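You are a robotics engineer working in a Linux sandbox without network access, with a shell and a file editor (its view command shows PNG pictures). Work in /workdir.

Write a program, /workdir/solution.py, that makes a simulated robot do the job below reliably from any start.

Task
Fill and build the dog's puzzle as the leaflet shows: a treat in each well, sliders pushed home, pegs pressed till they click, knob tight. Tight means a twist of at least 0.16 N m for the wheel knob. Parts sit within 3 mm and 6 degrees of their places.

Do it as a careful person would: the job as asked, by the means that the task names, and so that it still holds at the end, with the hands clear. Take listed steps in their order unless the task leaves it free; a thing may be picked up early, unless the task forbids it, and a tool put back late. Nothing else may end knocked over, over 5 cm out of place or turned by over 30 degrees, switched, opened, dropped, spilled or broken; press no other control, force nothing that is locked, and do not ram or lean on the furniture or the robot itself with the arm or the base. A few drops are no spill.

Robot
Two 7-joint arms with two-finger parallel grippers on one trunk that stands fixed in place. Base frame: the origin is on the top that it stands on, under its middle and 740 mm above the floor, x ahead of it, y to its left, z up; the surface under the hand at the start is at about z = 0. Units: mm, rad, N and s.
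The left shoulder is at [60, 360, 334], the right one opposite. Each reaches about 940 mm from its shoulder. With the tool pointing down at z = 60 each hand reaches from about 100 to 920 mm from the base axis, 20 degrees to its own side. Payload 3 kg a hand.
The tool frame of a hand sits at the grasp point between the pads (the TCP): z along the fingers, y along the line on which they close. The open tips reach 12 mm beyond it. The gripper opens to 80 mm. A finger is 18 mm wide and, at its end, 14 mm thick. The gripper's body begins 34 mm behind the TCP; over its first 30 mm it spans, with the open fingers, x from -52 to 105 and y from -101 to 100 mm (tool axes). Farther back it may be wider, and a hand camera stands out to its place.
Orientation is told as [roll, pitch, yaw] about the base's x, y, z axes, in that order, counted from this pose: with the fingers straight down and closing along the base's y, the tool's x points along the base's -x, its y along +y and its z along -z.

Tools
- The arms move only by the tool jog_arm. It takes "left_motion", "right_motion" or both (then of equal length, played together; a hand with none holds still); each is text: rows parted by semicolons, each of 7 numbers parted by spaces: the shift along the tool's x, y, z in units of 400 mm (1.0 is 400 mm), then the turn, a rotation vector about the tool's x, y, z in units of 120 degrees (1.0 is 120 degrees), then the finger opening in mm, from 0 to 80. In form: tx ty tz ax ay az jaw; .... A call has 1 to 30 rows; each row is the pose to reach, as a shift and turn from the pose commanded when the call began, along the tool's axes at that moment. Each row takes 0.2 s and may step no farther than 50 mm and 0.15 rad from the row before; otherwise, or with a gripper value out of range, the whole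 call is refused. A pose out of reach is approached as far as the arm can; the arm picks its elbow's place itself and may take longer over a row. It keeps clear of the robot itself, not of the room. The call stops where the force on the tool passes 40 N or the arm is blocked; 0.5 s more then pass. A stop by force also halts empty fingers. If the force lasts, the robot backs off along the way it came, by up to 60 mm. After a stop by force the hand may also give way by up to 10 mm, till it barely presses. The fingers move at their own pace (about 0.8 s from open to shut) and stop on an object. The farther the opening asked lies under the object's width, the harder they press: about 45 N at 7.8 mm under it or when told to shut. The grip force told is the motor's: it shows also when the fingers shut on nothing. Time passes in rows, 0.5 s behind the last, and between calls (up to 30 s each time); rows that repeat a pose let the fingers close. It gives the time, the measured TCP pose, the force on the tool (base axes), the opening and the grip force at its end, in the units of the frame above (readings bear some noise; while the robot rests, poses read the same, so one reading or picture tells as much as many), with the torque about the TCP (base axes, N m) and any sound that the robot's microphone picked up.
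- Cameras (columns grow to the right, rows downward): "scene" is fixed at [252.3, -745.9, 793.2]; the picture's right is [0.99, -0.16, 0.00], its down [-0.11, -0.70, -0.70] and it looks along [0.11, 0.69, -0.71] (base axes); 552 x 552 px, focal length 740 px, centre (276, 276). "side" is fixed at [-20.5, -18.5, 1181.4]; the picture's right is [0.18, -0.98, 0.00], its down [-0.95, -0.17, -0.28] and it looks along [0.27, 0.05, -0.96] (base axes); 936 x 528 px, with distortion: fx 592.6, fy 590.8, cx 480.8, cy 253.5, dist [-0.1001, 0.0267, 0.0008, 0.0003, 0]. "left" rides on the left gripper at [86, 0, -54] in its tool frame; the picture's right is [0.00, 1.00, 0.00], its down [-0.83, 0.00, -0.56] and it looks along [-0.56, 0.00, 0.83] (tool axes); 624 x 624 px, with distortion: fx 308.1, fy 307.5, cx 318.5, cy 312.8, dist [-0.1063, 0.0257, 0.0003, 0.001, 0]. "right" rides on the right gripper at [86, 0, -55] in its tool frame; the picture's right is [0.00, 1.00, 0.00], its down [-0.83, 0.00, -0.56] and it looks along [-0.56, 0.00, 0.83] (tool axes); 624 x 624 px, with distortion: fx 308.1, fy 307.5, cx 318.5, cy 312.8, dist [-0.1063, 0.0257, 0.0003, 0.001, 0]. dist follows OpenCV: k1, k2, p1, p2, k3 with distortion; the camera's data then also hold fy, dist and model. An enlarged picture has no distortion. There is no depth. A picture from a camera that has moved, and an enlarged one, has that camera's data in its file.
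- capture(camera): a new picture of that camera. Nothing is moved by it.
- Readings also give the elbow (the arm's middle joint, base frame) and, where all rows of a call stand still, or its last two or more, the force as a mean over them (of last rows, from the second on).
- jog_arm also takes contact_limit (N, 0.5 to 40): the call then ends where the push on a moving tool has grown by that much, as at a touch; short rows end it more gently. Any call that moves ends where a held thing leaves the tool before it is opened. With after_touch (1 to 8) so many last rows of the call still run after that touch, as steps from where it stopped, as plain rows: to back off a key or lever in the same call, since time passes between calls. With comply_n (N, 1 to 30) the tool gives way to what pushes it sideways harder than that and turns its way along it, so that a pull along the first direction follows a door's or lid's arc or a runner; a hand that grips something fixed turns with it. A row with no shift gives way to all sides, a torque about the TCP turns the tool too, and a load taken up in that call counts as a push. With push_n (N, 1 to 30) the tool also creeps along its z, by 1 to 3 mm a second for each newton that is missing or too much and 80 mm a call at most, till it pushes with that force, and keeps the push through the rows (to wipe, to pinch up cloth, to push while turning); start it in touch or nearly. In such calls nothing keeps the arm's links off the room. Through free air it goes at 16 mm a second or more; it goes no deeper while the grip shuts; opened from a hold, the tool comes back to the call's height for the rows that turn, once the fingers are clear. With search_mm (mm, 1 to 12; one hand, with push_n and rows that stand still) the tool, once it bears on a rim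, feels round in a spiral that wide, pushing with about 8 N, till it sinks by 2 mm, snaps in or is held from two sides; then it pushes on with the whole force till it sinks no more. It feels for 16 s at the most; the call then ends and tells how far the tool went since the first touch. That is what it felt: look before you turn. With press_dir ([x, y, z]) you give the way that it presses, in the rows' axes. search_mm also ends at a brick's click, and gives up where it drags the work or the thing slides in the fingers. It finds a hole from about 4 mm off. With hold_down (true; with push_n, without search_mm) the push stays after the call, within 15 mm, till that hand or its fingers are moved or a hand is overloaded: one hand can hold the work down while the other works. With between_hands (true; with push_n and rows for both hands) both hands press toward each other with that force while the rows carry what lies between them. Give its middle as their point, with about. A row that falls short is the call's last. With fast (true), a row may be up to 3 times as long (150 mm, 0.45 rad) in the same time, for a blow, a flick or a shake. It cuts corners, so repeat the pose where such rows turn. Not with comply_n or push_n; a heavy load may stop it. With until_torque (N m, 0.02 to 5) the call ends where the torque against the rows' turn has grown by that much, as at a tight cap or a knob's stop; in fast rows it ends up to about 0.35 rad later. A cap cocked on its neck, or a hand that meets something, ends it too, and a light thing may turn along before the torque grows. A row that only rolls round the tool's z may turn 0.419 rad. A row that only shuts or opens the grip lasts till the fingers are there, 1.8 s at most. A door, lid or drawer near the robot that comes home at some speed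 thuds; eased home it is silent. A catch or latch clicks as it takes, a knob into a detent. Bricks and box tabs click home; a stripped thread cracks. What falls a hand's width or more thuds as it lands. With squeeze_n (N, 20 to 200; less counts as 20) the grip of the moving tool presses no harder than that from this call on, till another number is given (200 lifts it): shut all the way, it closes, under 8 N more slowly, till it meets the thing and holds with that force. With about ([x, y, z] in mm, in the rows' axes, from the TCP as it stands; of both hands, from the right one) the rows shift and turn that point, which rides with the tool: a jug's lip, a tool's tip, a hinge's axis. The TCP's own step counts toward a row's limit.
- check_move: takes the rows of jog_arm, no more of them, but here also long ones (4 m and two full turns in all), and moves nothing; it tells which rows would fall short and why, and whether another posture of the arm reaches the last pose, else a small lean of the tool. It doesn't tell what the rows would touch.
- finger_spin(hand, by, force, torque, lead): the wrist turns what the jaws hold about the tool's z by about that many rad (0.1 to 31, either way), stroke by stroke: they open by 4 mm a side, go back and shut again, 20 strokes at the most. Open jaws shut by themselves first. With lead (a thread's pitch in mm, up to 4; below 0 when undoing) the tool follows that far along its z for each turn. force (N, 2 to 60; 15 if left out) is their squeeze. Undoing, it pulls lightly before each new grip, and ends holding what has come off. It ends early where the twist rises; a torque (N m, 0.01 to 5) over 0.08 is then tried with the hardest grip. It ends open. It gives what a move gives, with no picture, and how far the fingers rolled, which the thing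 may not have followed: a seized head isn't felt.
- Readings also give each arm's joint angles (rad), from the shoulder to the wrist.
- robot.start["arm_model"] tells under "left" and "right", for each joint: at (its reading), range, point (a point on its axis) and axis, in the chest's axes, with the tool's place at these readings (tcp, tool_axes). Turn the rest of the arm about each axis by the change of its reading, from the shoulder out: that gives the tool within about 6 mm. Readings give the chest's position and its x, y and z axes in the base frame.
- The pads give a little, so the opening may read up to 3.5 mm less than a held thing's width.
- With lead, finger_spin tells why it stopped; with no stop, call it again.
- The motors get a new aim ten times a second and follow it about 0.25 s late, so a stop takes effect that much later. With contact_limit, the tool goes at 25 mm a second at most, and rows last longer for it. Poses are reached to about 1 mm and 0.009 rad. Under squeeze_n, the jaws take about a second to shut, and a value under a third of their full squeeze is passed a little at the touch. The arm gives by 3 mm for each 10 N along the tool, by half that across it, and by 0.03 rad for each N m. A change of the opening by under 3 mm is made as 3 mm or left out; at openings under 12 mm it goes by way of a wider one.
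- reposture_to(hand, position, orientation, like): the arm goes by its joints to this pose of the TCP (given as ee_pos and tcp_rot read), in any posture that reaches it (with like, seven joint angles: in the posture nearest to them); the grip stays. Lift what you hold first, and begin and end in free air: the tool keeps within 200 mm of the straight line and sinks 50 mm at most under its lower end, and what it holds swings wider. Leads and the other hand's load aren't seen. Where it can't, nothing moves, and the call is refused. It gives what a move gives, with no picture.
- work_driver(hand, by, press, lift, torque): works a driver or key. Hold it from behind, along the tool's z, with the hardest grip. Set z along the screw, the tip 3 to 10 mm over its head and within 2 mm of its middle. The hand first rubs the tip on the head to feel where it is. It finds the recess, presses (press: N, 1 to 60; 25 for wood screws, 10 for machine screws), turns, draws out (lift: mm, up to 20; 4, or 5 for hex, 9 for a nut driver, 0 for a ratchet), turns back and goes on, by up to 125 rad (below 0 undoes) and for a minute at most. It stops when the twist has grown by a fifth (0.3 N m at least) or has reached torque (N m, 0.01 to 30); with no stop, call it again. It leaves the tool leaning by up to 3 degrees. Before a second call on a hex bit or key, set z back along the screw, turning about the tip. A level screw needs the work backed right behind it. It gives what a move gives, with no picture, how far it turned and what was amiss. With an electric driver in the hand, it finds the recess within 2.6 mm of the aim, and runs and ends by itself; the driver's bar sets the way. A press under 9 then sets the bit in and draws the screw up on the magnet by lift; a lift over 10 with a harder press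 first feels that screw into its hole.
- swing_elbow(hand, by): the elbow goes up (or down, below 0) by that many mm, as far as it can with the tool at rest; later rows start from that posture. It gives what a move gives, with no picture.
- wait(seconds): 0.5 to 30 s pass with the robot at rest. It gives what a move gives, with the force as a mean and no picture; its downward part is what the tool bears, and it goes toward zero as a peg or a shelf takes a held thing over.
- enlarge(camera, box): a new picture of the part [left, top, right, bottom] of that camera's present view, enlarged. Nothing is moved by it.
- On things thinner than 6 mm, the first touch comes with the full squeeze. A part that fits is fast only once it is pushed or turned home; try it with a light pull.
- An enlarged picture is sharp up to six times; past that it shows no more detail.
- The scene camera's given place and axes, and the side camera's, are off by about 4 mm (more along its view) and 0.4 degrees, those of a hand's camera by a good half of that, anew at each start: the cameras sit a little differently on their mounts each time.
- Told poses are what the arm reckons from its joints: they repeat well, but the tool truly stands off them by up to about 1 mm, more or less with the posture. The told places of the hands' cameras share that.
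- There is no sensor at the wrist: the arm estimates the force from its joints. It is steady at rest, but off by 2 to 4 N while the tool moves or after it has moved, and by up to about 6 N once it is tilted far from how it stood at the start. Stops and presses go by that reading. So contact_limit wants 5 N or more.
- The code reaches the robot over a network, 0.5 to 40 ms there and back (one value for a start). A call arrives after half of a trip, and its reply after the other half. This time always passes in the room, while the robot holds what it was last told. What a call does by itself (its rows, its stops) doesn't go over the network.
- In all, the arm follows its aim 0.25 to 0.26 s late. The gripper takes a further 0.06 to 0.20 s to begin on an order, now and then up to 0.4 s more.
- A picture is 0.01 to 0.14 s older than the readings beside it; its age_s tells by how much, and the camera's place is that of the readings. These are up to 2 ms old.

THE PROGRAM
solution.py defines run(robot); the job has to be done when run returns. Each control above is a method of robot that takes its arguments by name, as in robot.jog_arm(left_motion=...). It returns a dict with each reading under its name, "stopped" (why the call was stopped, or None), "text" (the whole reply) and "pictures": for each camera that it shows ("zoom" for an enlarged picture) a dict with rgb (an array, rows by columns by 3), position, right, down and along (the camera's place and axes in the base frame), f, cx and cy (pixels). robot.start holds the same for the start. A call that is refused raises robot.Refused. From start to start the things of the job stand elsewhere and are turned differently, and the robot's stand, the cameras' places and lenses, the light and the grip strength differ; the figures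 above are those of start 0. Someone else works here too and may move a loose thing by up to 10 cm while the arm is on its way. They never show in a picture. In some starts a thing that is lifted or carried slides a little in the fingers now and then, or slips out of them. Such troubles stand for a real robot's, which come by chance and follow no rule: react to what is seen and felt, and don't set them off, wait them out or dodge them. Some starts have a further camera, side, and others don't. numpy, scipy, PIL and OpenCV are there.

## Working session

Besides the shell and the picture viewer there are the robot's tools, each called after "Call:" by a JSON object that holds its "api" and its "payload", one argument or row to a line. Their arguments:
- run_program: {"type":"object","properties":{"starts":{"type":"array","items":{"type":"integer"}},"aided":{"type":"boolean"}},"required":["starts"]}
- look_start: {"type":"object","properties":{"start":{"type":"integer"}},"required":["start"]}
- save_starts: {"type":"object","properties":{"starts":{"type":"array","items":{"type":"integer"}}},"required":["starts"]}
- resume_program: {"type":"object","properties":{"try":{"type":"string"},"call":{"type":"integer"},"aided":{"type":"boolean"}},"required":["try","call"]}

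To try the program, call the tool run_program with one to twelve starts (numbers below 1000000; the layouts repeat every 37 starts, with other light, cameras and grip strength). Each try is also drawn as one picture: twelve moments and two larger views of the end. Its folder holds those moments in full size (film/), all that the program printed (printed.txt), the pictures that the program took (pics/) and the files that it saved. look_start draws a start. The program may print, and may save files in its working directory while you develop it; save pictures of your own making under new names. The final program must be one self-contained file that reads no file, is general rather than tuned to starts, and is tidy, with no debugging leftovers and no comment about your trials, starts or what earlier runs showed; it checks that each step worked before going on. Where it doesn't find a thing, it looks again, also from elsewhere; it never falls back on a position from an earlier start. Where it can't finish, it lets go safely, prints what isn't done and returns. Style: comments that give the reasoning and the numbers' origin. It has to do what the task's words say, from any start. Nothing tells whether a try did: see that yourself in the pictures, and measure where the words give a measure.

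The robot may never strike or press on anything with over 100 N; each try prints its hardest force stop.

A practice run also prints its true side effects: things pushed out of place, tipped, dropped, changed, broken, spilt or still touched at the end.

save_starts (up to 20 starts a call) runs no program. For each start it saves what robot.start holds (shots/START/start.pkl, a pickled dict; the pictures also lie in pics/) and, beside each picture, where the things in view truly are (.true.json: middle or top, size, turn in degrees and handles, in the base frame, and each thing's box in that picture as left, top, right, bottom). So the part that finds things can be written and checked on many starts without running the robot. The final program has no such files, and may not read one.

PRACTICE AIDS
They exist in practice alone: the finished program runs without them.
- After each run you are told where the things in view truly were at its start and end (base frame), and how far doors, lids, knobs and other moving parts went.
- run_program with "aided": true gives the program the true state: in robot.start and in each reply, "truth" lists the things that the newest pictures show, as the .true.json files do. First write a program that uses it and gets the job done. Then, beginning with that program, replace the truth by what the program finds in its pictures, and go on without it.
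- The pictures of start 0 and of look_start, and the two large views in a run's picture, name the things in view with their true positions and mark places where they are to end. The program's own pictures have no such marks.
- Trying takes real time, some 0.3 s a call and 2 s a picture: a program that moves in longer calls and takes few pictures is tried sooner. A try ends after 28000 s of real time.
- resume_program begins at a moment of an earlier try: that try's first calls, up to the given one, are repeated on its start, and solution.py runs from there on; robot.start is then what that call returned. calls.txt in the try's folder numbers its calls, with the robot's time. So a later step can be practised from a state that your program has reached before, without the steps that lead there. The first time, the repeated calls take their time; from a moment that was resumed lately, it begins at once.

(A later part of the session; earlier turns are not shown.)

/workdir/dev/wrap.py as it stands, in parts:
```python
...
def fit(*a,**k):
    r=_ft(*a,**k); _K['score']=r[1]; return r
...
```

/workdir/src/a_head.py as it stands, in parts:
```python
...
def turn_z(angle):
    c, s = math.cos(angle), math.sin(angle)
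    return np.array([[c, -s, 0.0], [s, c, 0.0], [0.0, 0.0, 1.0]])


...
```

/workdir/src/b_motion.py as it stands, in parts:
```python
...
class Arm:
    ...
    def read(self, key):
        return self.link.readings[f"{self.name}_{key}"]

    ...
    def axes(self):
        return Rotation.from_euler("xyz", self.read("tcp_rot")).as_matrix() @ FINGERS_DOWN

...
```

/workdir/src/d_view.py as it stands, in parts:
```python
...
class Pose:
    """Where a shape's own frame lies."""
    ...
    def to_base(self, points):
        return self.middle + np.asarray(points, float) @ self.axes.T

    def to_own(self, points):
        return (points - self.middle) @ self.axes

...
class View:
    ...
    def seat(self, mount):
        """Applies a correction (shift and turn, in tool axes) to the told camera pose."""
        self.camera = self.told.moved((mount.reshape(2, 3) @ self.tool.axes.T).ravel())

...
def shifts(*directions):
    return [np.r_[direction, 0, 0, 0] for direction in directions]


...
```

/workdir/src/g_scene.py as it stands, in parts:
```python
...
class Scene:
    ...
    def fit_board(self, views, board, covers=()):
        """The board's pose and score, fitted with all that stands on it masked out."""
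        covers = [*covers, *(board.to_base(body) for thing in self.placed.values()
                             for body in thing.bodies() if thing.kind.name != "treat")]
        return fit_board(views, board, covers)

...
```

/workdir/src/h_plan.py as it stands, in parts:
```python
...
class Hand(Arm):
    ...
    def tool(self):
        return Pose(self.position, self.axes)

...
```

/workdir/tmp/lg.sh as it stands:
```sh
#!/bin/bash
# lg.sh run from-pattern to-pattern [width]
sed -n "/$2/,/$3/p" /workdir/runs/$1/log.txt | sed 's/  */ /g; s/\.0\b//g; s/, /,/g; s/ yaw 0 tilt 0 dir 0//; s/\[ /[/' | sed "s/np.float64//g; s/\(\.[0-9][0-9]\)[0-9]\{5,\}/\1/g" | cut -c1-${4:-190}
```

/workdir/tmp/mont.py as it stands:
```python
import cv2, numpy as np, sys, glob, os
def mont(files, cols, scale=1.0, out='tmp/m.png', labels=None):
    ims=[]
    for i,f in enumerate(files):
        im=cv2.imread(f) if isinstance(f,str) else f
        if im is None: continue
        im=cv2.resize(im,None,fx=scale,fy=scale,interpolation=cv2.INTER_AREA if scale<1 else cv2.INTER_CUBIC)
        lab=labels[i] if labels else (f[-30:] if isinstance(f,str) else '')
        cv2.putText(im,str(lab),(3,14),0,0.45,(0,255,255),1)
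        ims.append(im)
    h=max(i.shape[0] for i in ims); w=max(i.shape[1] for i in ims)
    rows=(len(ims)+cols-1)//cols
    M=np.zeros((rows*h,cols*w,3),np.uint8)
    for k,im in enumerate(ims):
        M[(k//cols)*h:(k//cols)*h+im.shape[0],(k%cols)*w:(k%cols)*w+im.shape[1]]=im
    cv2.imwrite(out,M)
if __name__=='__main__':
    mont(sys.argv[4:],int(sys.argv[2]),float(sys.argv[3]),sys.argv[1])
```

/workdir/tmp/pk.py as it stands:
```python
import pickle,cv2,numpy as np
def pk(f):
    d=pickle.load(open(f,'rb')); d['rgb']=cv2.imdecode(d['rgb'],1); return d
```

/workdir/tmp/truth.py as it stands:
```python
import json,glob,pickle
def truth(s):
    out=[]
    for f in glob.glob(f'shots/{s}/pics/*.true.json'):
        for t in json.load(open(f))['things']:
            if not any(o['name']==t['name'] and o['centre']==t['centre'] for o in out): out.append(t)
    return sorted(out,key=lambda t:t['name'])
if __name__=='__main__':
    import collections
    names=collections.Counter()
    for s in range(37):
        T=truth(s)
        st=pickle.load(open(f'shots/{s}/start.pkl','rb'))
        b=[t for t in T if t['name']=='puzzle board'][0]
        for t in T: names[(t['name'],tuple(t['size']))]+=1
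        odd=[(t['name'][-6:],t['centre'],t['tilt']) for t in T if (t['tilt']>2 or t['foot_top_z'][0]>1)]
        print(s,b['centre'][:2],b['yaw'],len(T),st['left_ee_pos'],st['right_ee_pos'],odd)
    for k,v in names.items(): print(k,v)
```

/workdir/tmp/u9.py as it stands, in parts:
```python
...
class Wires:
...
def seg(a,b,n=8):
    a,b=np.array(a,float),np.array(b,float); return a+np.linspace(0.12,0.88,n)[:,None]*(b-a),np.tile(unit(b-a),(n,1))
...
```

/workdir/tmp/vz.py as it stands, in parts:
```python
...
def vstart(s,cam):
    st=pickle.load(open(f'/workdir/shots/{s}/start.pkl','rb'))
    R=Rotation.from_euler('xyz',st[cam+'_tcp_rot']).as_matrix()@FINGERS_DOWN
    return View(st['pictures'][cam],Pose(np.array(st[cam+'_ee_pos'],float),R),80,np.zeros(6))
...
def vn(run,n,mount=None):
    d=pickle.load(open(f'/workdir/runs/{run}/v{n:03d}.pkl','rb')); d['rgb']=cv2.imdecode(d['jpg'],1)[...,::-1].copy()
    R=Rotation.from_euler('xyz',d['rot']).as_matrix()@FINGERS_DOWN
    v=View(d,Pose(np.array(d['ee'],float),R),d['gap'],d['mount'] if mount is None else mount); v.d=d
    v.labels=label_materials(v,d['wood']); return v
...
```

```bash
cd /workdir/tmp; cat > u10.py <<'E'
from vz import *
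import re
exec(open('u9.py').read().split('L=np.array')[0])
L=np.array([[[7.3, 50.2, -4.6], [7.3, 50.2, 10.8]], [[7.3, 41.0, 10.9], [7.3, 50.0, 10.9]], [[7.3, 48.9, -4.6], [-10.7, 48.9, -4.6]], [[7.3, 55.5, -4.6], [7.3, 55.5, 10.8]], [[7.3, 56.9, -4.6], [7.3, 65.9, -17.8]], [[-10.7, 48.6, -4.6], [-10.7, 57.0, -20.8]], [[-10.7, 41.0, -4.1], [-10.7, 48.0, -4.1]]])
W=Wires([seg(*(l*[1,sd,1])) for l in L for sd in(1,-1)])
for s,b in((0,(388,20,-89.8)),(17,(274,-168,-175.8)),(2,(354.5,-122,-86.6)),(9,(326,163,179))):
    run=f'019_start{s}'; log=open(f'/workdir/runs/{run}/log.txt').read()
    if s in(2,9): log=log.split('first slider')[0]
    ns=[int(x) for x in re.findall(r'board \[(\d+)\]',log)]+[3,4,5,6,7,8]
    B=Pose(np.array([*b[:2],0.]),turn_z(math.radians(b[2])))
    for h in('left','right'):
        vs=[v for v in (vn(run,n) for n in ns) if v.d['hand']==h]
        N=np.mean([v.tool.to_own(v.told.middle) for v in vs],0)
        v0=vstart(s,h); v0.free[:]=1; T=Pose(v0.told.middle-v0.tool.axes@N,v0.tool.axes)
        p,sc=fit([v0],W,T,shifts(*2.5*T.axes.T),(7,3,1.5)); m=-T.to_own(p.middle)
        out=[]
        for variant in('board','fingers','ee'):
            R=[]
            for v in vs:
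                if variant=='board': v.seat([x for x in vs if x.d['mount'].any()][0].d['mount'] if any(x.d['mount'].any() for x in vs) else np.zeros(6))
                else: v.seat(np.r_[m,0,0,0])
                if variant=='ee': v.camera=Pose(v.tool.to_base(N+m),v.camera.axes)
                q,sc=fit_board([v],B); R.append(np.r_[q.middle[:2]-b[:2],sc])
            R=np.array(R); out.append(f"{variant} {R.mean(0).round(2)} sd {R.std(0)[:2].round(2)}")
        print(s,h,len(vs),m.round(1),*out)
E
python3 u10.py
```

```text
0 left 13 [-3.   3.   1.4] board [-1.18 -0.45  0.77] sd [0.24 0.28] fingers [-0.67 -0.52  0.78] sd [0.29 0.27] ee [-0.17 -0.45  0.78] sd [0.22 0.46]
0 right 10 [ 0.9 -0.8  2.5] board [0.63 0.52 0.69] sd [1.   1.42] fingers [0.67 0.47 0.68] sd [0.9  1.19] ee [-0.35  0.08  0.67] sd [0.73 0.98]
17 left 35 [-3.2 -2.1  1. ] board [0.54 1.5  0.73] sd [0.55 0.86] fingers [-0.01  0.55  0.67] sd [0.86 1.06] ee [-0.33  0.16  0.67] sd [0.76 0.85]
17 right 8 [-3.  -0.1  3.6] board [-1.55  3.51  0.58] sd [4.09 4.53] fingers [-0.93 -0.1   0.75] sd [0.62 0.66] ee [-0.51  0.45  0.75] sd [0.55 0.62]
2 left 13 [ 2.6 -1.9 -2.7] board [ 0.45 -0.39  0.83] sd [0.22 0.15] fingers [ 0.17 -0.17  0.83] sd [0.33 0.18] ee [-0.19  0.03  0.83] sd [0.26 0.24]
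2 right 17 [-2.2  1.7  0.3] board [-1.17  1.    0.71] sd [0.38 0.29] fingers [-0.93  0.77  0.72] sd [0.42 0.4 ] ee [-0.39  0.52  0.72] sd [0.34 0.37]
9 left 18 [-3.5  1.3  2.3] board [-0.24  0.01  0.79] sd [0.42 0.24] fingers [-0.06 -0.06  0.79] sd [0.49 0.29] ee [ 0.02 -0.69  0.79] sd [0.5  0.48]
9 right 15 [ 1.9 -0.7 -1.2] board [-0.57 -1.24  0.77] sd [0.63 0.38] fingers [-0.75 -1.08  0.74] sd [0.95 0.65] ee [-0.9  -0.52  0.74] sd [0.74 0.42]
```

```bash
cd /workdir; tmp/lg.sh 019_start2 'first peg attempt 0' 'second peg attempt 0' 200 | grep -v 'locate.*None' | tail -32; echo; tmp/lg.sh 019_start17 'treat 8 attempt 2' 'wheel attempt 0' 170 | tail -9
```

```text
[504.6] approach right [341.8,2,57.4] yaw -105 lean -40 hover 117.38 cost 0.79 REFUSED q3 -0.11
[504.6] approach right [347.8,-8.4,57.4] yaw 165 lean -40 hover 117.38 cost 1.39 REFUSED q3 -0.11
[509.6] approach right [337.4,-14.4,57.4] yaw 75 lean -40 hover 117.38 cost 1.39 ok q3 1.25
[509.6] board [130] [351.6,-122.2] -87.06 score 0.94 moved [-2.4,1.4] [([354,-123,37],-87,0)]
[509.6] load v131 [3.3,2,17.1] change [-0.2,2,-0.2] [-0,-0.2,-0] score 0.76 base [338.1,-5.2,103.3] yaw 164.9 tilt 0 dir -54 []
[510.9] call jog_arm right {} right hand out of reach,approached as far as the arm can: row 2 (row 2: joint 6 at its end (1 is at the shoulder); short by 10 mm and 0 rad) at [336.7,-13.8,106.9] F [-0.
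[511.8] call jog_arm right {'contact_limit': 8} right hand out of reach,approached as far as the arm can: row 2 (row 2: joint 6 at its end (1 is at the shoulder); short by 6 mm and 0 rad) at [337.6,-1
[511.8] lower right err [0.3,-0.4,45.9] F [-2.5,-1.3,0.3]
[524.3] call jog_arm right {'push_n': 8,'search_mm': 3.5,'press_dir': [0.63,-5.84e-20,0.77]} right hand out of reach,approached as far as the arm can: row 2 (row 2: joint 6 at its end (1 is at the sho
first peg: the peg stays 44 mm above its seat
[525] ==== first peg attempt 1 call 331
[526.2] call swing_elbow right {'by': 58.63} right hand out of reach,approached as far as the arm can: row 1 at [337.1,-14,117.9] F [-2.1,-0.7,-0.2] q3 0.87
first peg: it found no way there; nothing moved
[527.4] ==== first peg attempt 2 call 333
[528.2] call swing_elbow right {'by': 24.71} right hand out of reach,approached as far as the arm can: row 1 at [337.8,-13.9,200.1] F [-2.1,-1.9,-0.2] q3 1.55
[532.8] call reposture_to right {'position': [403.97,-70.20,350],'orientation': [0,0,(0.7)]} at [403.6,-70.5,349.4] F [-0.2,-0.9,-1.4] q3 0.01
[535.3] approach right [337.3,-13.4,57.4] yaw 75 lean -40 hover 117.38 cost 1.41 ok q3 -0.61
[535.3] board [132] [351.5,-123.1] -87.29 score 0.95 moved [-0.1,-0.9] [([354,-123,37],-87,0)]
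[535.3] load v133 [3.3,1.7,17.2] change [0,-0.3,0] [-0,0.5,-0] score 0.87 base [336.8,-4.7,102.4] yaw 165.3 tilt 1 dir 75 []
[535.3] approach right [334.1,2.3,57.4] yaw -75 lean -40 hover 117.37 cost 1.68 REFUSED q3 -0.61
[538] lower right err [-1.2,-0.6,0.9] F [-1.7,-5,5.7]
[540.8] board [134] [351.7,-123.2] -87.39 score 0.94 moved [0.2,-0.2] [([354,-123,37],-87,0)]
[542.9] board [135] [352.3,-122.6] -87.12 score 0.76 moved [0.6,0.6] [([354,-123,37],-87,0)]
[542.9] note v136 measure first peg 0.67 1 [-116.2,-10.1,41]
[544.5] approach right [338.4,-5.2,71] yaw -165 lean -0 hover 131 cost 0 ok q3 -0.58
[544.5] board [137] [352.3,-122.6] -86.99 score 0.75 moved [0,0] [([354,-123,37],-87,0)]
[547] lower right err [0.2,0.7,0.9] F [0.6,0.5,2.5]
[549.5] call jog_arm right {} heard: snap at [339.1,-3.8,63.1] F [-1,-1.8,17.8] q3 -0.39
[549.5] note v137 press first peg heard: snap [1,1.4,0.1] [-1,-1.8,17.8]
[550.6] board [138] [352.4,-122.6] -86.95 score 0.77 moved [0.1,-0] [([354,-123,37],-87,0)]
[550.6] note v139 measure first peg 0.84 1 [-117.8,-8,35]
[550.6] ==== second peg attempt 0 call 354

[248.1] load v121 [4.1,0.2,13.3] change [-0.1,0.2,-0.1] [0,9.3,0] score 0.63 base [213.1,-106.7,95.1] yaw 104.9 tilt 9 dir -149 [([213,-107,94],-51,0)]
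[249.4] approach right [219.1,-108.6,47.4] yaw -135 lean -37 hover 107.4 cost 2.48 ok q3 0.7
[249.4] board [122] [270.9,-176.4] -179.89 score 0.41 moved [1.2,-0.3] [([274,-168,37],-176,0)]
[249.4] load v123 [4.1,0.4,13.3] change [-0,0.2,-0] [0,-2.6,0] score 0.69 base [216.6,-113,94.1] yaw 120.3 tilt 3 dir 51 [([217,-113,93],-36,9)]
[252.3] lower right err [0.4,0,-0.7] F [-0.1,-1.1,-1.6]
[254.6] board [124] [270.5,-176.4] 179.66 score 0.43 moved [-0.4,0.1] [([274,-168,37],-176,0)]
[261.7] board [125] [274,-166.2] -175.95 score 0.79 moved [3.5,10.2] [([274,-168,37],-176,0)]
[261.7] note v126 measure treat 8 0.65 0.53 [52.8,-66.5,16] yaw -0 tilt 0 dir 0 ([216,-113,16],-35,0)
[261.7] ==== wheel attempt 0 call 252
```

```bash
cd /workdir; tmp/lg.sh 019_start9 'treat 5 attempt 0' 'treat 6 attempt 0' 170 | grep -v 'locate.*None\|lower' | head -20; echo; tmp/lg.sh 019_start9 'treat 8 attempt 0' 'treat 8 attempt 1' 200 | tail -8; echo;  tmp/lg.sh 019_start9 'knob attempt 0' 'second slider attempt 0' 210 | grep 'call\|note\|==='; tmp/lg.sh 019_start9 'first peg attempt 0' 'red cone attempt 0' 210 | grep 'call\|note\|==='
```

```text
[114.9] ==== treat 5 attempt 0 call 119
[114.9] plan treat [393.6,501.3,7.5] -> ((4.47),'left',None) 0.5s
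[121.9] approach left [394.4,502.7,19.7] yaw -120 lean -15 hover 79.66 cost 0.84 ok q3 -0.37
[121.9] locate v63 treat [393.6,501.3,7.5] -> [392.5,501,7.5] 0.9 0.96 [([393,501,8],-24,0)] 0.1s
[121.9] plan treat [392.5,501,7.5] -> ((3.97),'left',None) 0.5s
[128.4] grip treat gap 20 load [1.7,0,12.3] 
[130.6] approach left [207.4,101.4,56.3] yaw 120 lean -15 hover 116.32 cost 3.6 ok q3 0.38
[130.6] board [64] [326,162.4] 178.87 score 0.78 moved [0.1,0.1] [([326,163,37],179,0)]
[130.6] load v65 [1.3,-0.6,11.9] change [-0.3,-0.6,-0.4] [0,1.5,0] score 0.69 base [207.8,102.4,103.8] yaw -119.9 tilt 2 dir 130 [([207,103,104],-144,0)]
treat 5: the treat can't be put in its place as it is held
[133.2] approach left [152.2,-6,19.8] yaw -165 lean -16 hover 79.77 cost 0.29 ok q3 0.49
[133.2] load v67 [1,-1.1,11.5] change [-0.3,-0.5,-0.4] [0,-8.2,0] score 0.72 base [148.9,-5.6,68.6] yaw -45.2 tilt 8 dir 14 [([150,-6,68],-69,2)]
[139.4] locate v69 treat [149.2,-5.1,7.5] -> [149.5,-5.4,7.5] 0.91 0.96 [([150,-6,8],-69,0)] 0.1s
[139.4] ==== treat 5 attempt 1 call 140
[139.4] plan treat [149.5,-5.4,7.5] -> ((3.91),'right',None) 0.5s
[143.5] approach right [151,-5.4,19.6] yaw 180 lean -15 hover 79.6 cost 0.83 REFUSED q3 0.11
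[143.5] plan treat [149.5,-5.4,7.5] -> ((3.91),'right',None) 0.5s
[143.5] approach right [150.8,-4.7,21.9] yaw -150 lean -15 hover 81.89 cost 1.06 REFUSED q3 0.11
[143.5] plan treat [149.5,-5.4,7.5] -> ((4.09),'right',None) 0.5s
[143.5] approach right [150.8,-6.2,21.9] yaw 150 lean -15 hover 81.89 cost 1.23 REFUSED q3 0.11

[217] approach right [271.3,227.9,46.5] yaw 150 lean 16 hover 106.45 cost 2.23 ok q3 0.74
[217] board [94] [325.6,161.5] 179.04 score 0.82 moved [0.4,-0.6] [([326,163,37],179,0)]
[217] load v95 [-5.6,1.8,13.7] change [-3.8,1.8,2.7] [-0,-0.9,0] score 0.57 base [270.6,229.9,92] yaw 51.8 tilt 2 dir -31 [([273,230,94],-135,0)]
[218.1] call jog_arm right {} right hand out of reach,approached as far as the arm can: row 1 (row 1: the arm would meet the other arm; short by 3 mm and 0.035 rad) at [272.3,230.4,106.9] F [1,1.1,-0.
[219] call jog_arm right {'contact_limit': 8} right hand out of reach,approached as far as the arm can: row 2 (row 2: the arm would meet the other arm; short by 7 mm and 0 rad) at [272.5,229.4,104.8] 
[219] lower right err [-2.2,2,58.3] F [0.7,0.4,-0.4]
treat 8: the treat stays 58 mm above its seat
[220] ==== treat 8 attempt 1 call 212

[267.8] ==== knob attempt 0 call 258
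[288.8] call finger_spin left {'by': 3,'force': 15,'torque': 0.25,'lead': 1.25} fingers rolled: 3.002 | strokes: 2 at [326.2,121.6,86.1] F [0.8,0.3,-0.2] q3 0.69
[289.7] note v119 measure knob 0.75 1 [-2,39.9,79.5]
[294.8] call swing_elbow right {'by': 39.72} at [319.1,-688.3,352] F [1.1,1,-1.5] q3 -0.4
[369.9] call finger_spin right {'by': 31,'force': 15,'torque': 0.25,'lead': 1.25} fingers rolled: 18.5 | strokes: 7 at [323,122.8,83.4] F [1.1,1.9,-0.2] q3 -0.38
[369.9] note v120 spin fingers rolled: 18.5 | strokes: 7 [0,1.1,-5]
[435.6] call finger_spin right {'by': 31,'force': 15,'torque': 0.25,'lead': 1.25} fingers rolled: 15.708 | strokes: 6 at [323.1,122.7,80.4] F [1.8,1.7,0.6] q3 -0.36
[435.6] note v120 spin fingers rolled: 15.708 | strokes: 6 [0.1,1,-8]
[458] call finger_spin right {'by': 31,'force': 15,'torque': 0.25,'lead': 1.25} fingers rolled: 0.035 | strokes: 2 | stopped: the twist at the wrist rose to the torque asked for at [323,122.6,80.2] F [0.8,0.8,-
[458] note v120 spin fingers rolled: 0.035 | strokes: 2 | stopped: the twist at the wrist rose to the torque asked for [0,0.9,-8.2]
[459] note v122 measure knob 0.81 1 [0,40.8,71.5]
[459] ==== first slider attempt 0 call 288
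[470] call jog_arm right {'contact_limit': 8} stopped in row 3 (right hand): the force on the tool changed by as much as was asked; the commanded pose now lies on the row's line,as far along as the tool got at 
[472.1] note v128 measure first slider 0.78 1 [-118.5,-44.7,44.5] yaw 0.1 tilt 0 dir 0 ([444,204,45],178,0)
[484.8] note v131 measure first slider 0.65 1 [-117.7,63.2,44.5] yaw 0.1 tilt 0 dir 0 ([441,97,45],179,0)
[484.8] ==== second slider attempt 0 call 314
[523.9] ==== first peg attempt 0 call 343
[534.9] call swing_elbow right {'by': 82.24} at [541.9,71.9,90.2] F [-0.1,-0.4,-2.1] q3 0.37
[541.1] call jog_arm right {'contact_limit': 8} stopped in row 4 (right hand): the force on the tool changed by as much as was asked; the commanded pose now lies on the row's line,as far along as the tool got a
[545.1] call jog_arm right {'push_n': 8,'search_mm': 3.5,'press_dir': [-0.84,0.00,0.53]} the right tool went since the first touch: [-0.8,1.6,-6.3] | stopped in row 2 (right hand): it sank and bears again,or is
[547.5] note v146 measure first peg 0.71 1 [-116.5,-8.7,41]
[555.8] call jog_arm right {} heard: snap | stopped in row 3 (right hand): the force on the tool passed its limit at 40 N (the readings are from after the stop); the commanded pose is now the measured one at [4
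[555.8] note v147 press first peg heard: snap | stops so far: 1,the hardest at 40 N | stopped in row 3 (right hand): the force on the tool passed its limit at 40 N (the readings are from after the stop); the co
[556.7] note v149 measure first peg 0.75 1 [-118.5,-8.5,35]
[556.7] ==== second peg attempt 0 call 370
[595.8] call jog_arm right {'push_n': 8,'search_mm': 3.5,'press_dir': [0.74,7.14e-18,0.67]} right hand out of reach,approached as far as the arm can: row 2 (row 2: the arm would meet the robot's body; short by 
[599.2] call swing_elbow right {'by': 80.64} right hand out of reach,approached as far as the arm can: row 1 at [208.8,180.6,115.3] F [2.2,0.6,0.5] q3 1.09
[600.6] note v162 measure second peg 0.77 1 [116,-8.4,41]
[602.8] call swing_elbow right {'by': 94.73} at [205,173.5,142.6] F [0.3,-2.2,0.2] q3 0.52
[609.2] call jog_arm right {} heard: snap at [204.1,173.8,63.4] F [-0.9,-2.5,15.6] q3 0.39
[609.2] note v163 press second peg heard: snap | stops so far: 1,the hardest at 40 N [-0.7,1.1,0.4] [-0.9,-2.5,15.6]
[610.3] note v165 measure second peg 0.81 1 [117.9,-7.4,35]
[610.3] ==== red cone attempt 0 call 415
```

```bash
cd /workdir; wc -l src/*; cat src/a_head.py src/b_motion.py src/c_shapes.py
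```

```text
    79 src/a_head.py
   225 src/b_motion.py
   134 src/c_shapes.py
   280 src/d_view.py
    60 src/e_colour.py
   152 src/f_find.py
   208 src/g_scene.py
   350 src/h_plan.py
   342 src/i_worker.py
   346 src/j_job.py
  2176 total
"""Fills and builds the dog's treat puzzle in the order of its leaflet.

Units are mm, rad, N and s. Things are found with the two hand cameras only, since the fixed
cameras stand too far off for fits of a millimetre and the side camera may be missing.
"""
import math
from dataclasses import dataclass, replace

import cv2
import numpy as np
from scipy import ndimage
from scipy.optimize import least_squares
from scipy.spatial.transform import Rotation

UP = np.array([0.0, 0.0, 1.0])


class Trouble(Exception):
    """A step did not go as planned; the caller looks again and tries anew."""


class Misfit(Trouble):
    """A hand holds its load in a way that won't do; it has to be set down and taken again."""


# ---------------------------------------------------------------------------------------------
# Small geometry
# ---------------------------------------------------------------------------------------------

FINGERS_DOWN = np.diag([-1.0, 1.0, -1.0])  # the tool's axes at roll = pitch = yaw = 0


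def turn(rotvec):
    return Rotation.from_rotvec(rotvec).as_matrix()


def rotvec_of(matrix):
    return Rotation.from_matrix(matrix).as_rotvec()


def turn_z(angle):
    c, s = math.cos(angle), math.sin(angle)
    return np.array([[c, -s, 0.0], [s, c, 0.0], [0.0, 0.0, 1.0]])


def attitude(yaw, lean=0.0):
    """Tool axes with the closing line level. A lean above 0 raises the camera's side."""
    c, s = math.cos(lean), math.sin(lean)
    return turn_z(yaw) @ np.array([[c, 0.0, s], [0.0, 1.0, 0.0], [-s, 0.0, c]]) @ FINGERS_DOWN


def yaw_and_lean(axes):
    yaw = math.atan2(-axes[0, 1], axes[1, 1])
    along = turn_z(-yaw) @ axes[:, 2]
    return yaw, math.atan2(-along[0], -along[2])


def wrap(angle, period=2 * math.pi):
    return (angle + period / 2) % period - period / 2


def unit(vector):
    return np.asarray(vector, float) / np.linalg.norm(vector)


def level(angle):
    """The level direction at this angle from the base's x."""
    return np.array([math.cos(angle), math.sin(angle), 0.0])


def heading(vector):
    return math.atan2(vector[1], vector[0])


def apart(a, b):
    """Distance as seen from above."""
    return math.hypot(a[0] - b[0], a[1] - b[1])


# ---------------------------------------------------------------------------------------------
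# The arms
# ---------------------------------------------------------------------------------------------

WRIST = 207.0  # from the TCP back to the wrist, by the arm model


class Chain:
    """One arm's kinematics, from robot.start["arm_model"], for many poses at a time."""

    def __init__(self, model, chest):
        self.at = np.array(model["at"])
        self.limits = np.array(model["range"])
        self.points = np.array(model["point"]) + chest
        self.axes = np.array([unit(axis) for axis in model["axis"]])
        self.tcp = np.array(model["tcp"]) + chest
        self.tool = Rotation.from_matrix(np.array(model["tool_axes"]).T).as_matrix()
        self.shoulder = self.points[1]
        self.sense = np.sign(self.axes[0, 2])  # the two arms count their roll joints oppositely

    def forward(self, joints):
        """TCP, tool axes, and a point on and the direction of each joint's axis."""
        count = len(joints)
        spin, shift = np.tile(np.eye(3), (count, 1, 1)), np.zeros((count, 3))
        points, axes = np.zeros((count, 7, 3)), np.zeros((count, 7, 3))
        for i in range(7):
            points[:, i] = spin @ self.points[i] + shift
            axes[:, i] = spin @ self.axes[i]
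            spin = spin @ turn(np.outer(joints[:, i] - self.at[i], self.axes[i]))
            shift = points[:, i] - spin @ self.points[i]
        return spin @ self.tcp + shift, spin @ self.tool, points, axes

    def solve(self, positions, axes):
        """Elbow-up joints for these poses, and how far they stay from the limits (rad).

        The third joint is held at 0, which keeps the elbow at its highest. A pose that is
        not reached gets a margin of -1.
        """
        positions, axes = np.reshape(positions, (-1, 3)), np.reshape(axes, (-1, 3, 3))
        wrists = positions - WRIST * axes[:, :, 2]
        bearing = np.arctan2(wrists[:, 1] - self.shoulder[1], wrists[:, 0] - self.shoulder[0])
        yaws = np.arctan2(-axes[:, 0, 1], axes[:, 1, 1])
        middle = self.limits[6].mean()
        joints = np.tile([0.0, 0.2, 0.0, 2.2, 0.0, 0.8, 0.0], (len(positions), 1))
        joints[:, 0] = self.sense * bearing
        joints[:, 6] = wrap(self.sense * (bearing - yaws) - middle) + middle
        free = [0, 1, 3, 4, 5, 6]
        for _ in range(14):
            tcp, tool, points, lines = self.forward(joints)
            miss = np.hstack([(positions - tcp) / 300, rotvec_of(axes @ tool.transpose(0, 2, 1))])
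            jacobian = np.concatenate([np.cross(lines, tcp[:, None] - points) / 300, lines], 2)
            jacobian = jacobian[:, free]
            normal = jacobian @ jacobian.transpose(0, 2, 1) + 1e-3 * np.eye(6)
            step = np.linalg.solve(normal, jacobian @ miss[:, :, None])[:, :, 0]
            joints[:, free] += step / np.maximum(1, np.abs(step).max(1) / 0.5)[:, None]
        margin = np.minimum(joints - self.limits[:, 0], self.limits[:, 1] - joints).min(1)
        # An elbow under 0.55 rad is close to stretched (0.47), where the arm turns sluggish.
        margin = np.minimum(margin, joints[:, 3] - 0.55)
        return joints, np.where(np.linalg.norm(miss, axis=1) < 0.004, margin, -1.0)


class Arm:
    """Moves one hand to poses in the base frame and keeps track of what it was told."""

    def __init__(self, link, name):
        self.link, self.name = link, name
        start = link.robot.start
        self.chain = Chain(start["arm_model"][name], np.array(start["chest position"]))
        self.jaw = float(np.clip(self.gap, 0, 80))
        self.aim, self.aim_axes = self.position, self.axes
        self.unsure = False

    def read(self, key):
        return self.link.readings[f"{self.name}_{key}"]

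    @property
    def position(self):
        return np.array(self.read("ee_pos"), float)

    @property
    def axes(self):
        return Rotation.from_euler("xyz", self.read("tcp_rot")).as_matrix() @ FINGERS_DOWN

    @property
    def gap(self):
        return self.read("finger_gap")

    @property
    def force(self):
        return np.array(self.read("contact_force"), float)

    def rows(self, poses):
        lines = []
        for position, axes, jaw in poses:
            shift = self.aim_axes.T @ (position - self.aim) / 400
            swing = rotvec_of(self.aim_axes.T @ axes) / math.radians(120)
            lines.append(" ".join(f"{value:.6f}" for value in (*shift, *swing, jaw)))
        return {f"{self.name}_motion": "; ".join(lines)}

    def track(self, share=1.0):
        """Rows count from the commanded pose, which isn't told: estimate it from readings."""
        self.aim = self.aim + share * (self.position - self.aim)
        self.aim_axes = turn(share * rotvec_of(self.axes @ self.aim_axes.T)) @ self.aim_axes

    def call(self, tool, **arguments):
        """A tool that moves this hand by itself."""
        reply = self.link.call(tool, hand=self.name, **arguments)
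        self.track()
        self.unsure = True
        return reply

    def play(self, poses, touching=False, **options):
        """Runs the poses as rows. The reply's "stopped" also tells of a row that fell short."""
        for first in range(0, len(poses), 30):
            part = poses[first:first + 30]
            reply = dict(self.link.call("jog_arm", **self.rows(part), **options))
            self.aim, self.aim_axes, self.jaw = part[-1]
            if "out of reach" in reply["text"]:
                reply["stopped"] = reply["stopped"] or "out of reach"
            if reply["stopped"] or "push_n" in options or "comply_n" in options:
                self.track()
                self.unsure = True
            elif not touching:
                # In free air a reading scatters by about 0.4 mm round the commanded pose.
                strayed = np.linalg.norm(self.position - self.aim) > 1.2
                self.track(1.0 if self.unsure or strayed else 0.3)
                self.unsure = False
            if reply["stopped"]:
                break
        return reply

    def straight(self, position=None, axes=None, jaw=None, step=40.0, swing=0.14):
        """Poses along a straight line from the aim, in steps of at most step and swing."""
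        position = self.aim if position is None else np.asarray(position, float)
        spin = np.zeros(3) if axes is None else rotvec_of(axes @ self.aim_axes.T)
        jaw = self.jaw if jaw is None else jaw
        shift = position - self.aim
        count = max(1, math.ceil(max(np.linalg.norm(shift) / step, np.linalg.norm(spin) / swing)))
        return [(self.aim + shift * k / count, turn(spin * k / count) @ self.aim_axes, jaw)
                for k in range(1, count + 1)]

    def go(self, position=None, axes=None, jaw=None, step=40.0, hold=0, **options):
        poses = self.straight(position, axes, jaw, step)
        return self.play(poses + poses[-1:] * hold, **options)

    def polar(self, position, axes, joints):
        """A pose as the wrist's radius and bearing from the shoulder, height, roll and lean."""
        yaw, lean = yaw_and_lean(axes)
        away = position - WRIST * axes[:, 2] - self.chain.shoulder
        roll = -self.chain.sense * joints[6]  # roughly; it tells which way round the wrist is
        return np.array([math.hypot(away[0], away[1]), heading(away), position[2],
                         roll + wrap(yaw - heading(away) - roll), lean])

    def pose_at(self, polar):
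        radius, bearing, height, roll, lean = polar
        axes = attitude(bearing + roll, lean)
        position = self.chain.shoulder + radius * level(bearing) + WRIST * axes[:, 2]
        position[2] = height
        return position, axes

    def corners(self, goal, height, inset):
        """The corners of a way to the goal: up, round the shoulder at this height, and down.

        Going round the shoulder keeps the wrist within its turn and the elbow from folding
        shut, which it does with the wrist nearer than about 320 mm. The inset (rad) swings the
        corners forward, away from the mast, and stands the tool upright between them.
        """
        ends = [self.polar(self.aim, self.aim_axes, self.read("joint angles")),
                self.polar(goal.middle, goal.axes, self.chain.solve(goal.middle, goal.axes)[0][0])]
        vias = [end.copy() for end in ends if height]
        for via in vias:
            via[0], via[2] = np.clip(via[0], 340, 770), max(via[2], height)
            if inset:
                via[1], via[4] = via[1] - np.clip(via[1], -inset, inset), 0
        return [ends[0], *vias, ends[1]]

    def route(self, corners, pace):
        """Poses through the corners; pace is the share of the longest fast rows."""
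        poses = []
        for a, b in zip(corners, corners[1:]):
            change = b - a
            angle = math.hypot(change[1] + change[3], change[4])
            swing = WRIST * math.hypot((change[1] + change[3]) * max(abs(a[4]), abs(b[4])),
                                       change[4])
            length = math.hypot(change[0], change[1] * max(a[0], b[0]), change[2]) + swing
            count = math.ceil(max(length / 150, angle / 0.45) / pace - 0.02)
            poses += [self.pose_at(a + change * k / count) for k in range(1, count + 1)]
        return poses or [self.pose_at(corners[-1])]

    def falls_short(self, poses):
        """Whether check_move, which also knows the robot's own body, objects to these poses."""
        picks = np.unique(np.linspace(0, len(poses) - 1, 30).astype(int))
        reply = self.link.robot.check_move(**self.rows([poses[k] for k in picks]))
        return "fall short" in reply["text"]

    def raise_elbow(self):
        """The elbow drifts sideways over many moves; it is put back up before it gets far."""
        joints, margin = self.chain.solve(self.position, self.axes)
        if margin[0] > 0.03:
            now = np.array([self.read("joint angles")])
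            elbows = [self.chain.forward(q)[2][0, 3] for q in (joints, now)]
            if np.linalg.norm(elbows[0] - elbows[1]) > 110:
                self.call("swing_elbow", by=float(elbows[0][2] - elbows[1][2]))

    def untwist(self):
        """Goes high up by the joints, into the elbow-up posture that all plans assume."""
        bearing = np.clip(heading(self.position - self.chain.shoulder), -0.7, 0.7)
        position, axes = self.pose_at((450, bearing, 350, 0, 0))
        self.call("reposture_to", position=position.tolist(), orientation=[0.0, 0.0, bearing],
                  like=self.chain.solve(position, axes)[0][0].tolist())


class Link:
    """The robot, with its latest readings."""

    def __init__(self, robot):
        self.robot = robot
        self.readings = dict(robot.start)

    def call(self, tool, **arguments):
        reply = getattr(self.robot, tool)(**arguments)
        self.readings.update(reply)
        return reply


# ---------------------------------------------------------------------------------------------
# Shapes. The sizes are measured in enlarged pictures, against the table top at z = 0.
# ---------------------------------------------------------------------------------------------

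ANGLES = np.arange(96) * 2 * math.pi / 96
RADIAL = np.stack([np.cos(ANGLES), np.sin(ANGLES), 0 * ANGLES], 1)


def oblong(half_x, half_y, corner):
    """A rectangle with rounded corners, as its radius at each of the ANGLES."""
    low, high = np.zeros(len(ANGLES)), np.full(len(ANGLES), half_x + half_y)
    for _ in range(20):
        radius = (low + high) / 2
        over = np.abs(radius[:, None] * RADIAL[:, :2]) - [half_x - corner, half_y - corner]
        outside = np.linalg.norm(np.maximum(over, 0), axis=1) > corner
        low, high = np.where(outside, low, radius), np.where(outside, radius, high)
    return low


def circle(x, y, z, radius):
    """An edge on a level face, as points and tangents."""
    radial = RADIAL[::3]
    return np.array([x, y, z]) + radius * radial, np.cross(UP, radial)


def segment(start, end):
    start, end = np.array(start, float), np.array(end, float)
    shares = np.linspace(0.05, 0.95, max(3, int(np.linalg.norm(end - start) / 6)))[:, None]
    return start + shares * (end - start), np.tile(unit(end - start), (len(shares), 1))


class Shape:
    """A solid stacked from level outlines (radius, height), with marks on its upper faces.

    Its own frame has z along its axis and the origin at half its height, or else at its foot.
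    """

    def __init__(self, outlines, marks=(), window=None, centred=True):
        self.radii = np.array([np.broadcast_to(radius, ANGLES.shape) for radius, _ in outlines])
        heights = np.array([height for _, height in outlines], float)
        self.height, self.radius = heights[-1], self.radii.max()
        origin = self.height / 2 * centred * UP
        self.levels = heights - origin[2]
        self.rings = self.radii[:, :, None] * RADIAL + self.levels[:, None, None] * UP
        self.hull = self.rings.reshape(-1, 3)
        self.slices = [self.rings[k:k + 2].reshape(-1, 3) for k in np.flatnonzero(np.diff(heights))]
        self.window = None if window is None else window[0] - origin
        around = np.roll(self.rings, -1, 1) - self.rings
        around /= np.linalg.norm(around, axis=2, keepdims=True)
        upward = self.rings[1:] - self.rings[:-1]
        faces = np.cross(around[:-1] + around[1:], upward)
        faces /= np.linalg.norm(faces, axis=2, keepdims=True)
        lids = np.tile(UP, (1, len(ANGLES), 1))
        stack = np.concatenate([-lids, faces, lids])
        middles = (self.rings + np.roll(self.rings, -1, 1)) / 2
        # Each edge point: place, tangent, the normals of the faces that meet there, and
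        # whether it shows from any side (a crease or a mark) or only as part of the outline.
        edges = [(middles[k, ::2], around[k, ::2], stack[k, ::2], stack[k + 1, ::2], True)
                 for k in range(len(outlines))]
        for k, face in enumerate(faces):
            count = int((self.levels[k + 1] - self.levels[k]) / 1.5)
            for share in (np.arange(count) + 0.5) / max(count, 1):
                edges.append((self.rings[k] + share * upward[k], upward[k], face,
                              np.roll(face, 1, 0), False))
        for points, tangents in [*marks, *([window] if window else [])]:
            top = np.tile(UP, (len(points), 1))
            edges.append((points - origin, tangents, top, top, True))
        self.points, self.tangents, self.left, self.right = (
            np.concatenate([edge[k] for edge in edges]) for k in range(4))
        self.tangents /= np.linalg.norm(self.tangents, axis=1, keepdims=True)
        self.sharp = np.concatenate([np.full(len(edge[0]), edge[4]) for edge in edges])

    def contains(self, points):
        """Whether the points lie at least 0.4 mm deep in the solid."""
        z = points[..., 2]
        row = np.interp(z + 0.4, self.levels + 1e-6 * np.arange(len(self.levels)),
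                        np.arange(len(self.levels)))
        column = np.arctan2(points[..., 1], points[..., 0]) % (2 * math.pi) / ANGLES[1]
        radius = ndimage.map_coordinates(self.radii, [row, column], order=1, mode="nearest")
        return (self.levels[0] + 0.4 < z) & (z < self.levels[-1] - 0.4) & (
            np.hypot(points[..., 0], points[..., 1]) < radius - 0.4)

    def edges(self, eye):
        """The edge points that an eye (own frame) sees, and their tangents."""
        sight = eye - self.points
        left, right = (np.einsum("ij,ij->i", face, sight) > 0 for face in (self.left, self.right))
        chosen = np.flatnonzero((left != right) | (self.sharp & left))
        sight = sight[chosen] / np.linalg.norm(sight[chosen], axis=1, keepdims=True)
        steps = np.linspace(1.5, 1.3 * self.height, 10)[:, None, None]
        chosen = chosen[~self.contains(self.points[chosen] + steps * sight).any(0)]
        return self.points[chosen], self.tangents[chosen]


BOARD_TOP = 31.0
WELL_FLOOR = 8.5
POST = (0.0, 40.0)
POST_TOP = 75.0
CONE_WELLS = {"red": (-54.0, -64.0), "yellow": (0.0, -64.0), "blue": (54.0, -64.0)}
WHEEL_WELLS = [(0.0, 71.0), (-26.8, 24.5), (26.8, 24.5)]
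CHANNELS = (-118.0, 118.0)  # x of the sliders' channels, which run along the board's y
SLIDER_HOME, PEG_HOLE = 62.0, -8.0  # y in a channel
WELLS = WHEEL_WELLS + [(x, SLIDER_HOME) for x in CHANNELS] + list(CONE_WELLS.values())
WINDOW = 33.7  # from the wheel's middle to its window's, along the wheel's y


def board_marks():
    marks = [circle(x, y, BOARD_TOP - 0.8, 15) for x, y in WELLS]
    for x, y in CONE_WELLS.values():
        marks += [circle(x, y, BOARD_TOP, radius) for radius in (19.3, 23.5)]
    for x in CHANNELS:
        marks.append(circle(x, PEG_HOLE, BOARD_TOP - 0.8, 4.8))
        for side in (-1, 1):
            marks += [segment((x + side * off, -91, 37.5), (x + side * off, 4, 37.5))
                      for off in (20.6, 26)]
            marks += [segment((x + side * off, 5, 40.6), (x + side * off, 88, 40.6))
                      for off in (15.3, 26)]
    return marks


BOARD = Shape([(oblong(155, 105, 14), 0), (oblong(155, 105, 14), BOARD_TOP - 0.6),
               (oblong(154.5, 104.5, 13.5), BOARD_TOP)], board_marks(), centred=False)
TREAT = Shape([(10, 0), (11, 1), (11, 12.7), (9, 15)], [circle(0, 0, 15, 5)])
WHEEL = Shape([(50.6, 0), (50.6, 5.3), (14.9, 5.3), (14.9, 20.7), (14, 22)],
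              [circle(0, 0, 22, 5.1)], window=circle(0, WINDOW, 5.3, 12.2))
COLLAR = Shape([(11, 0), (12, 1), (12, 8), (11, 9)], [circle(0, 0, 9, 5.4)])
KNOB = Shape([(10, 0), (10, 3), (16.8, 3), (16.8, 16.2), (15.4, 19)])
SLIDER = Shape([(oblong(20, 22, 5.9), 0), (oblong(20, 22, 5.9), 6), (oblong(7, 12.8, 2), 6),
                (oblong(7, 12.8, 2), 25.5), (oblong(5.8, 11.6, 1), 27)])
PEG = Shape([(3.5, 0), (5, 2.2), (5, 12), (9, 12), (9, 29), (7, 32)])
CONE = Shape([(13.5, 0), (13.5, 7), (19, 7), (19, 10), (10.9, 25), (10.9, 38), (7.8, 41)])
PAD = Shape([(oblong(110, 55, 1), 0), (oblong(110, 55, 1), 8.5)])
RACK = Shape([(oblong(60, 14, 1), 0), (oblong(60, 14, 1), 20)])
```

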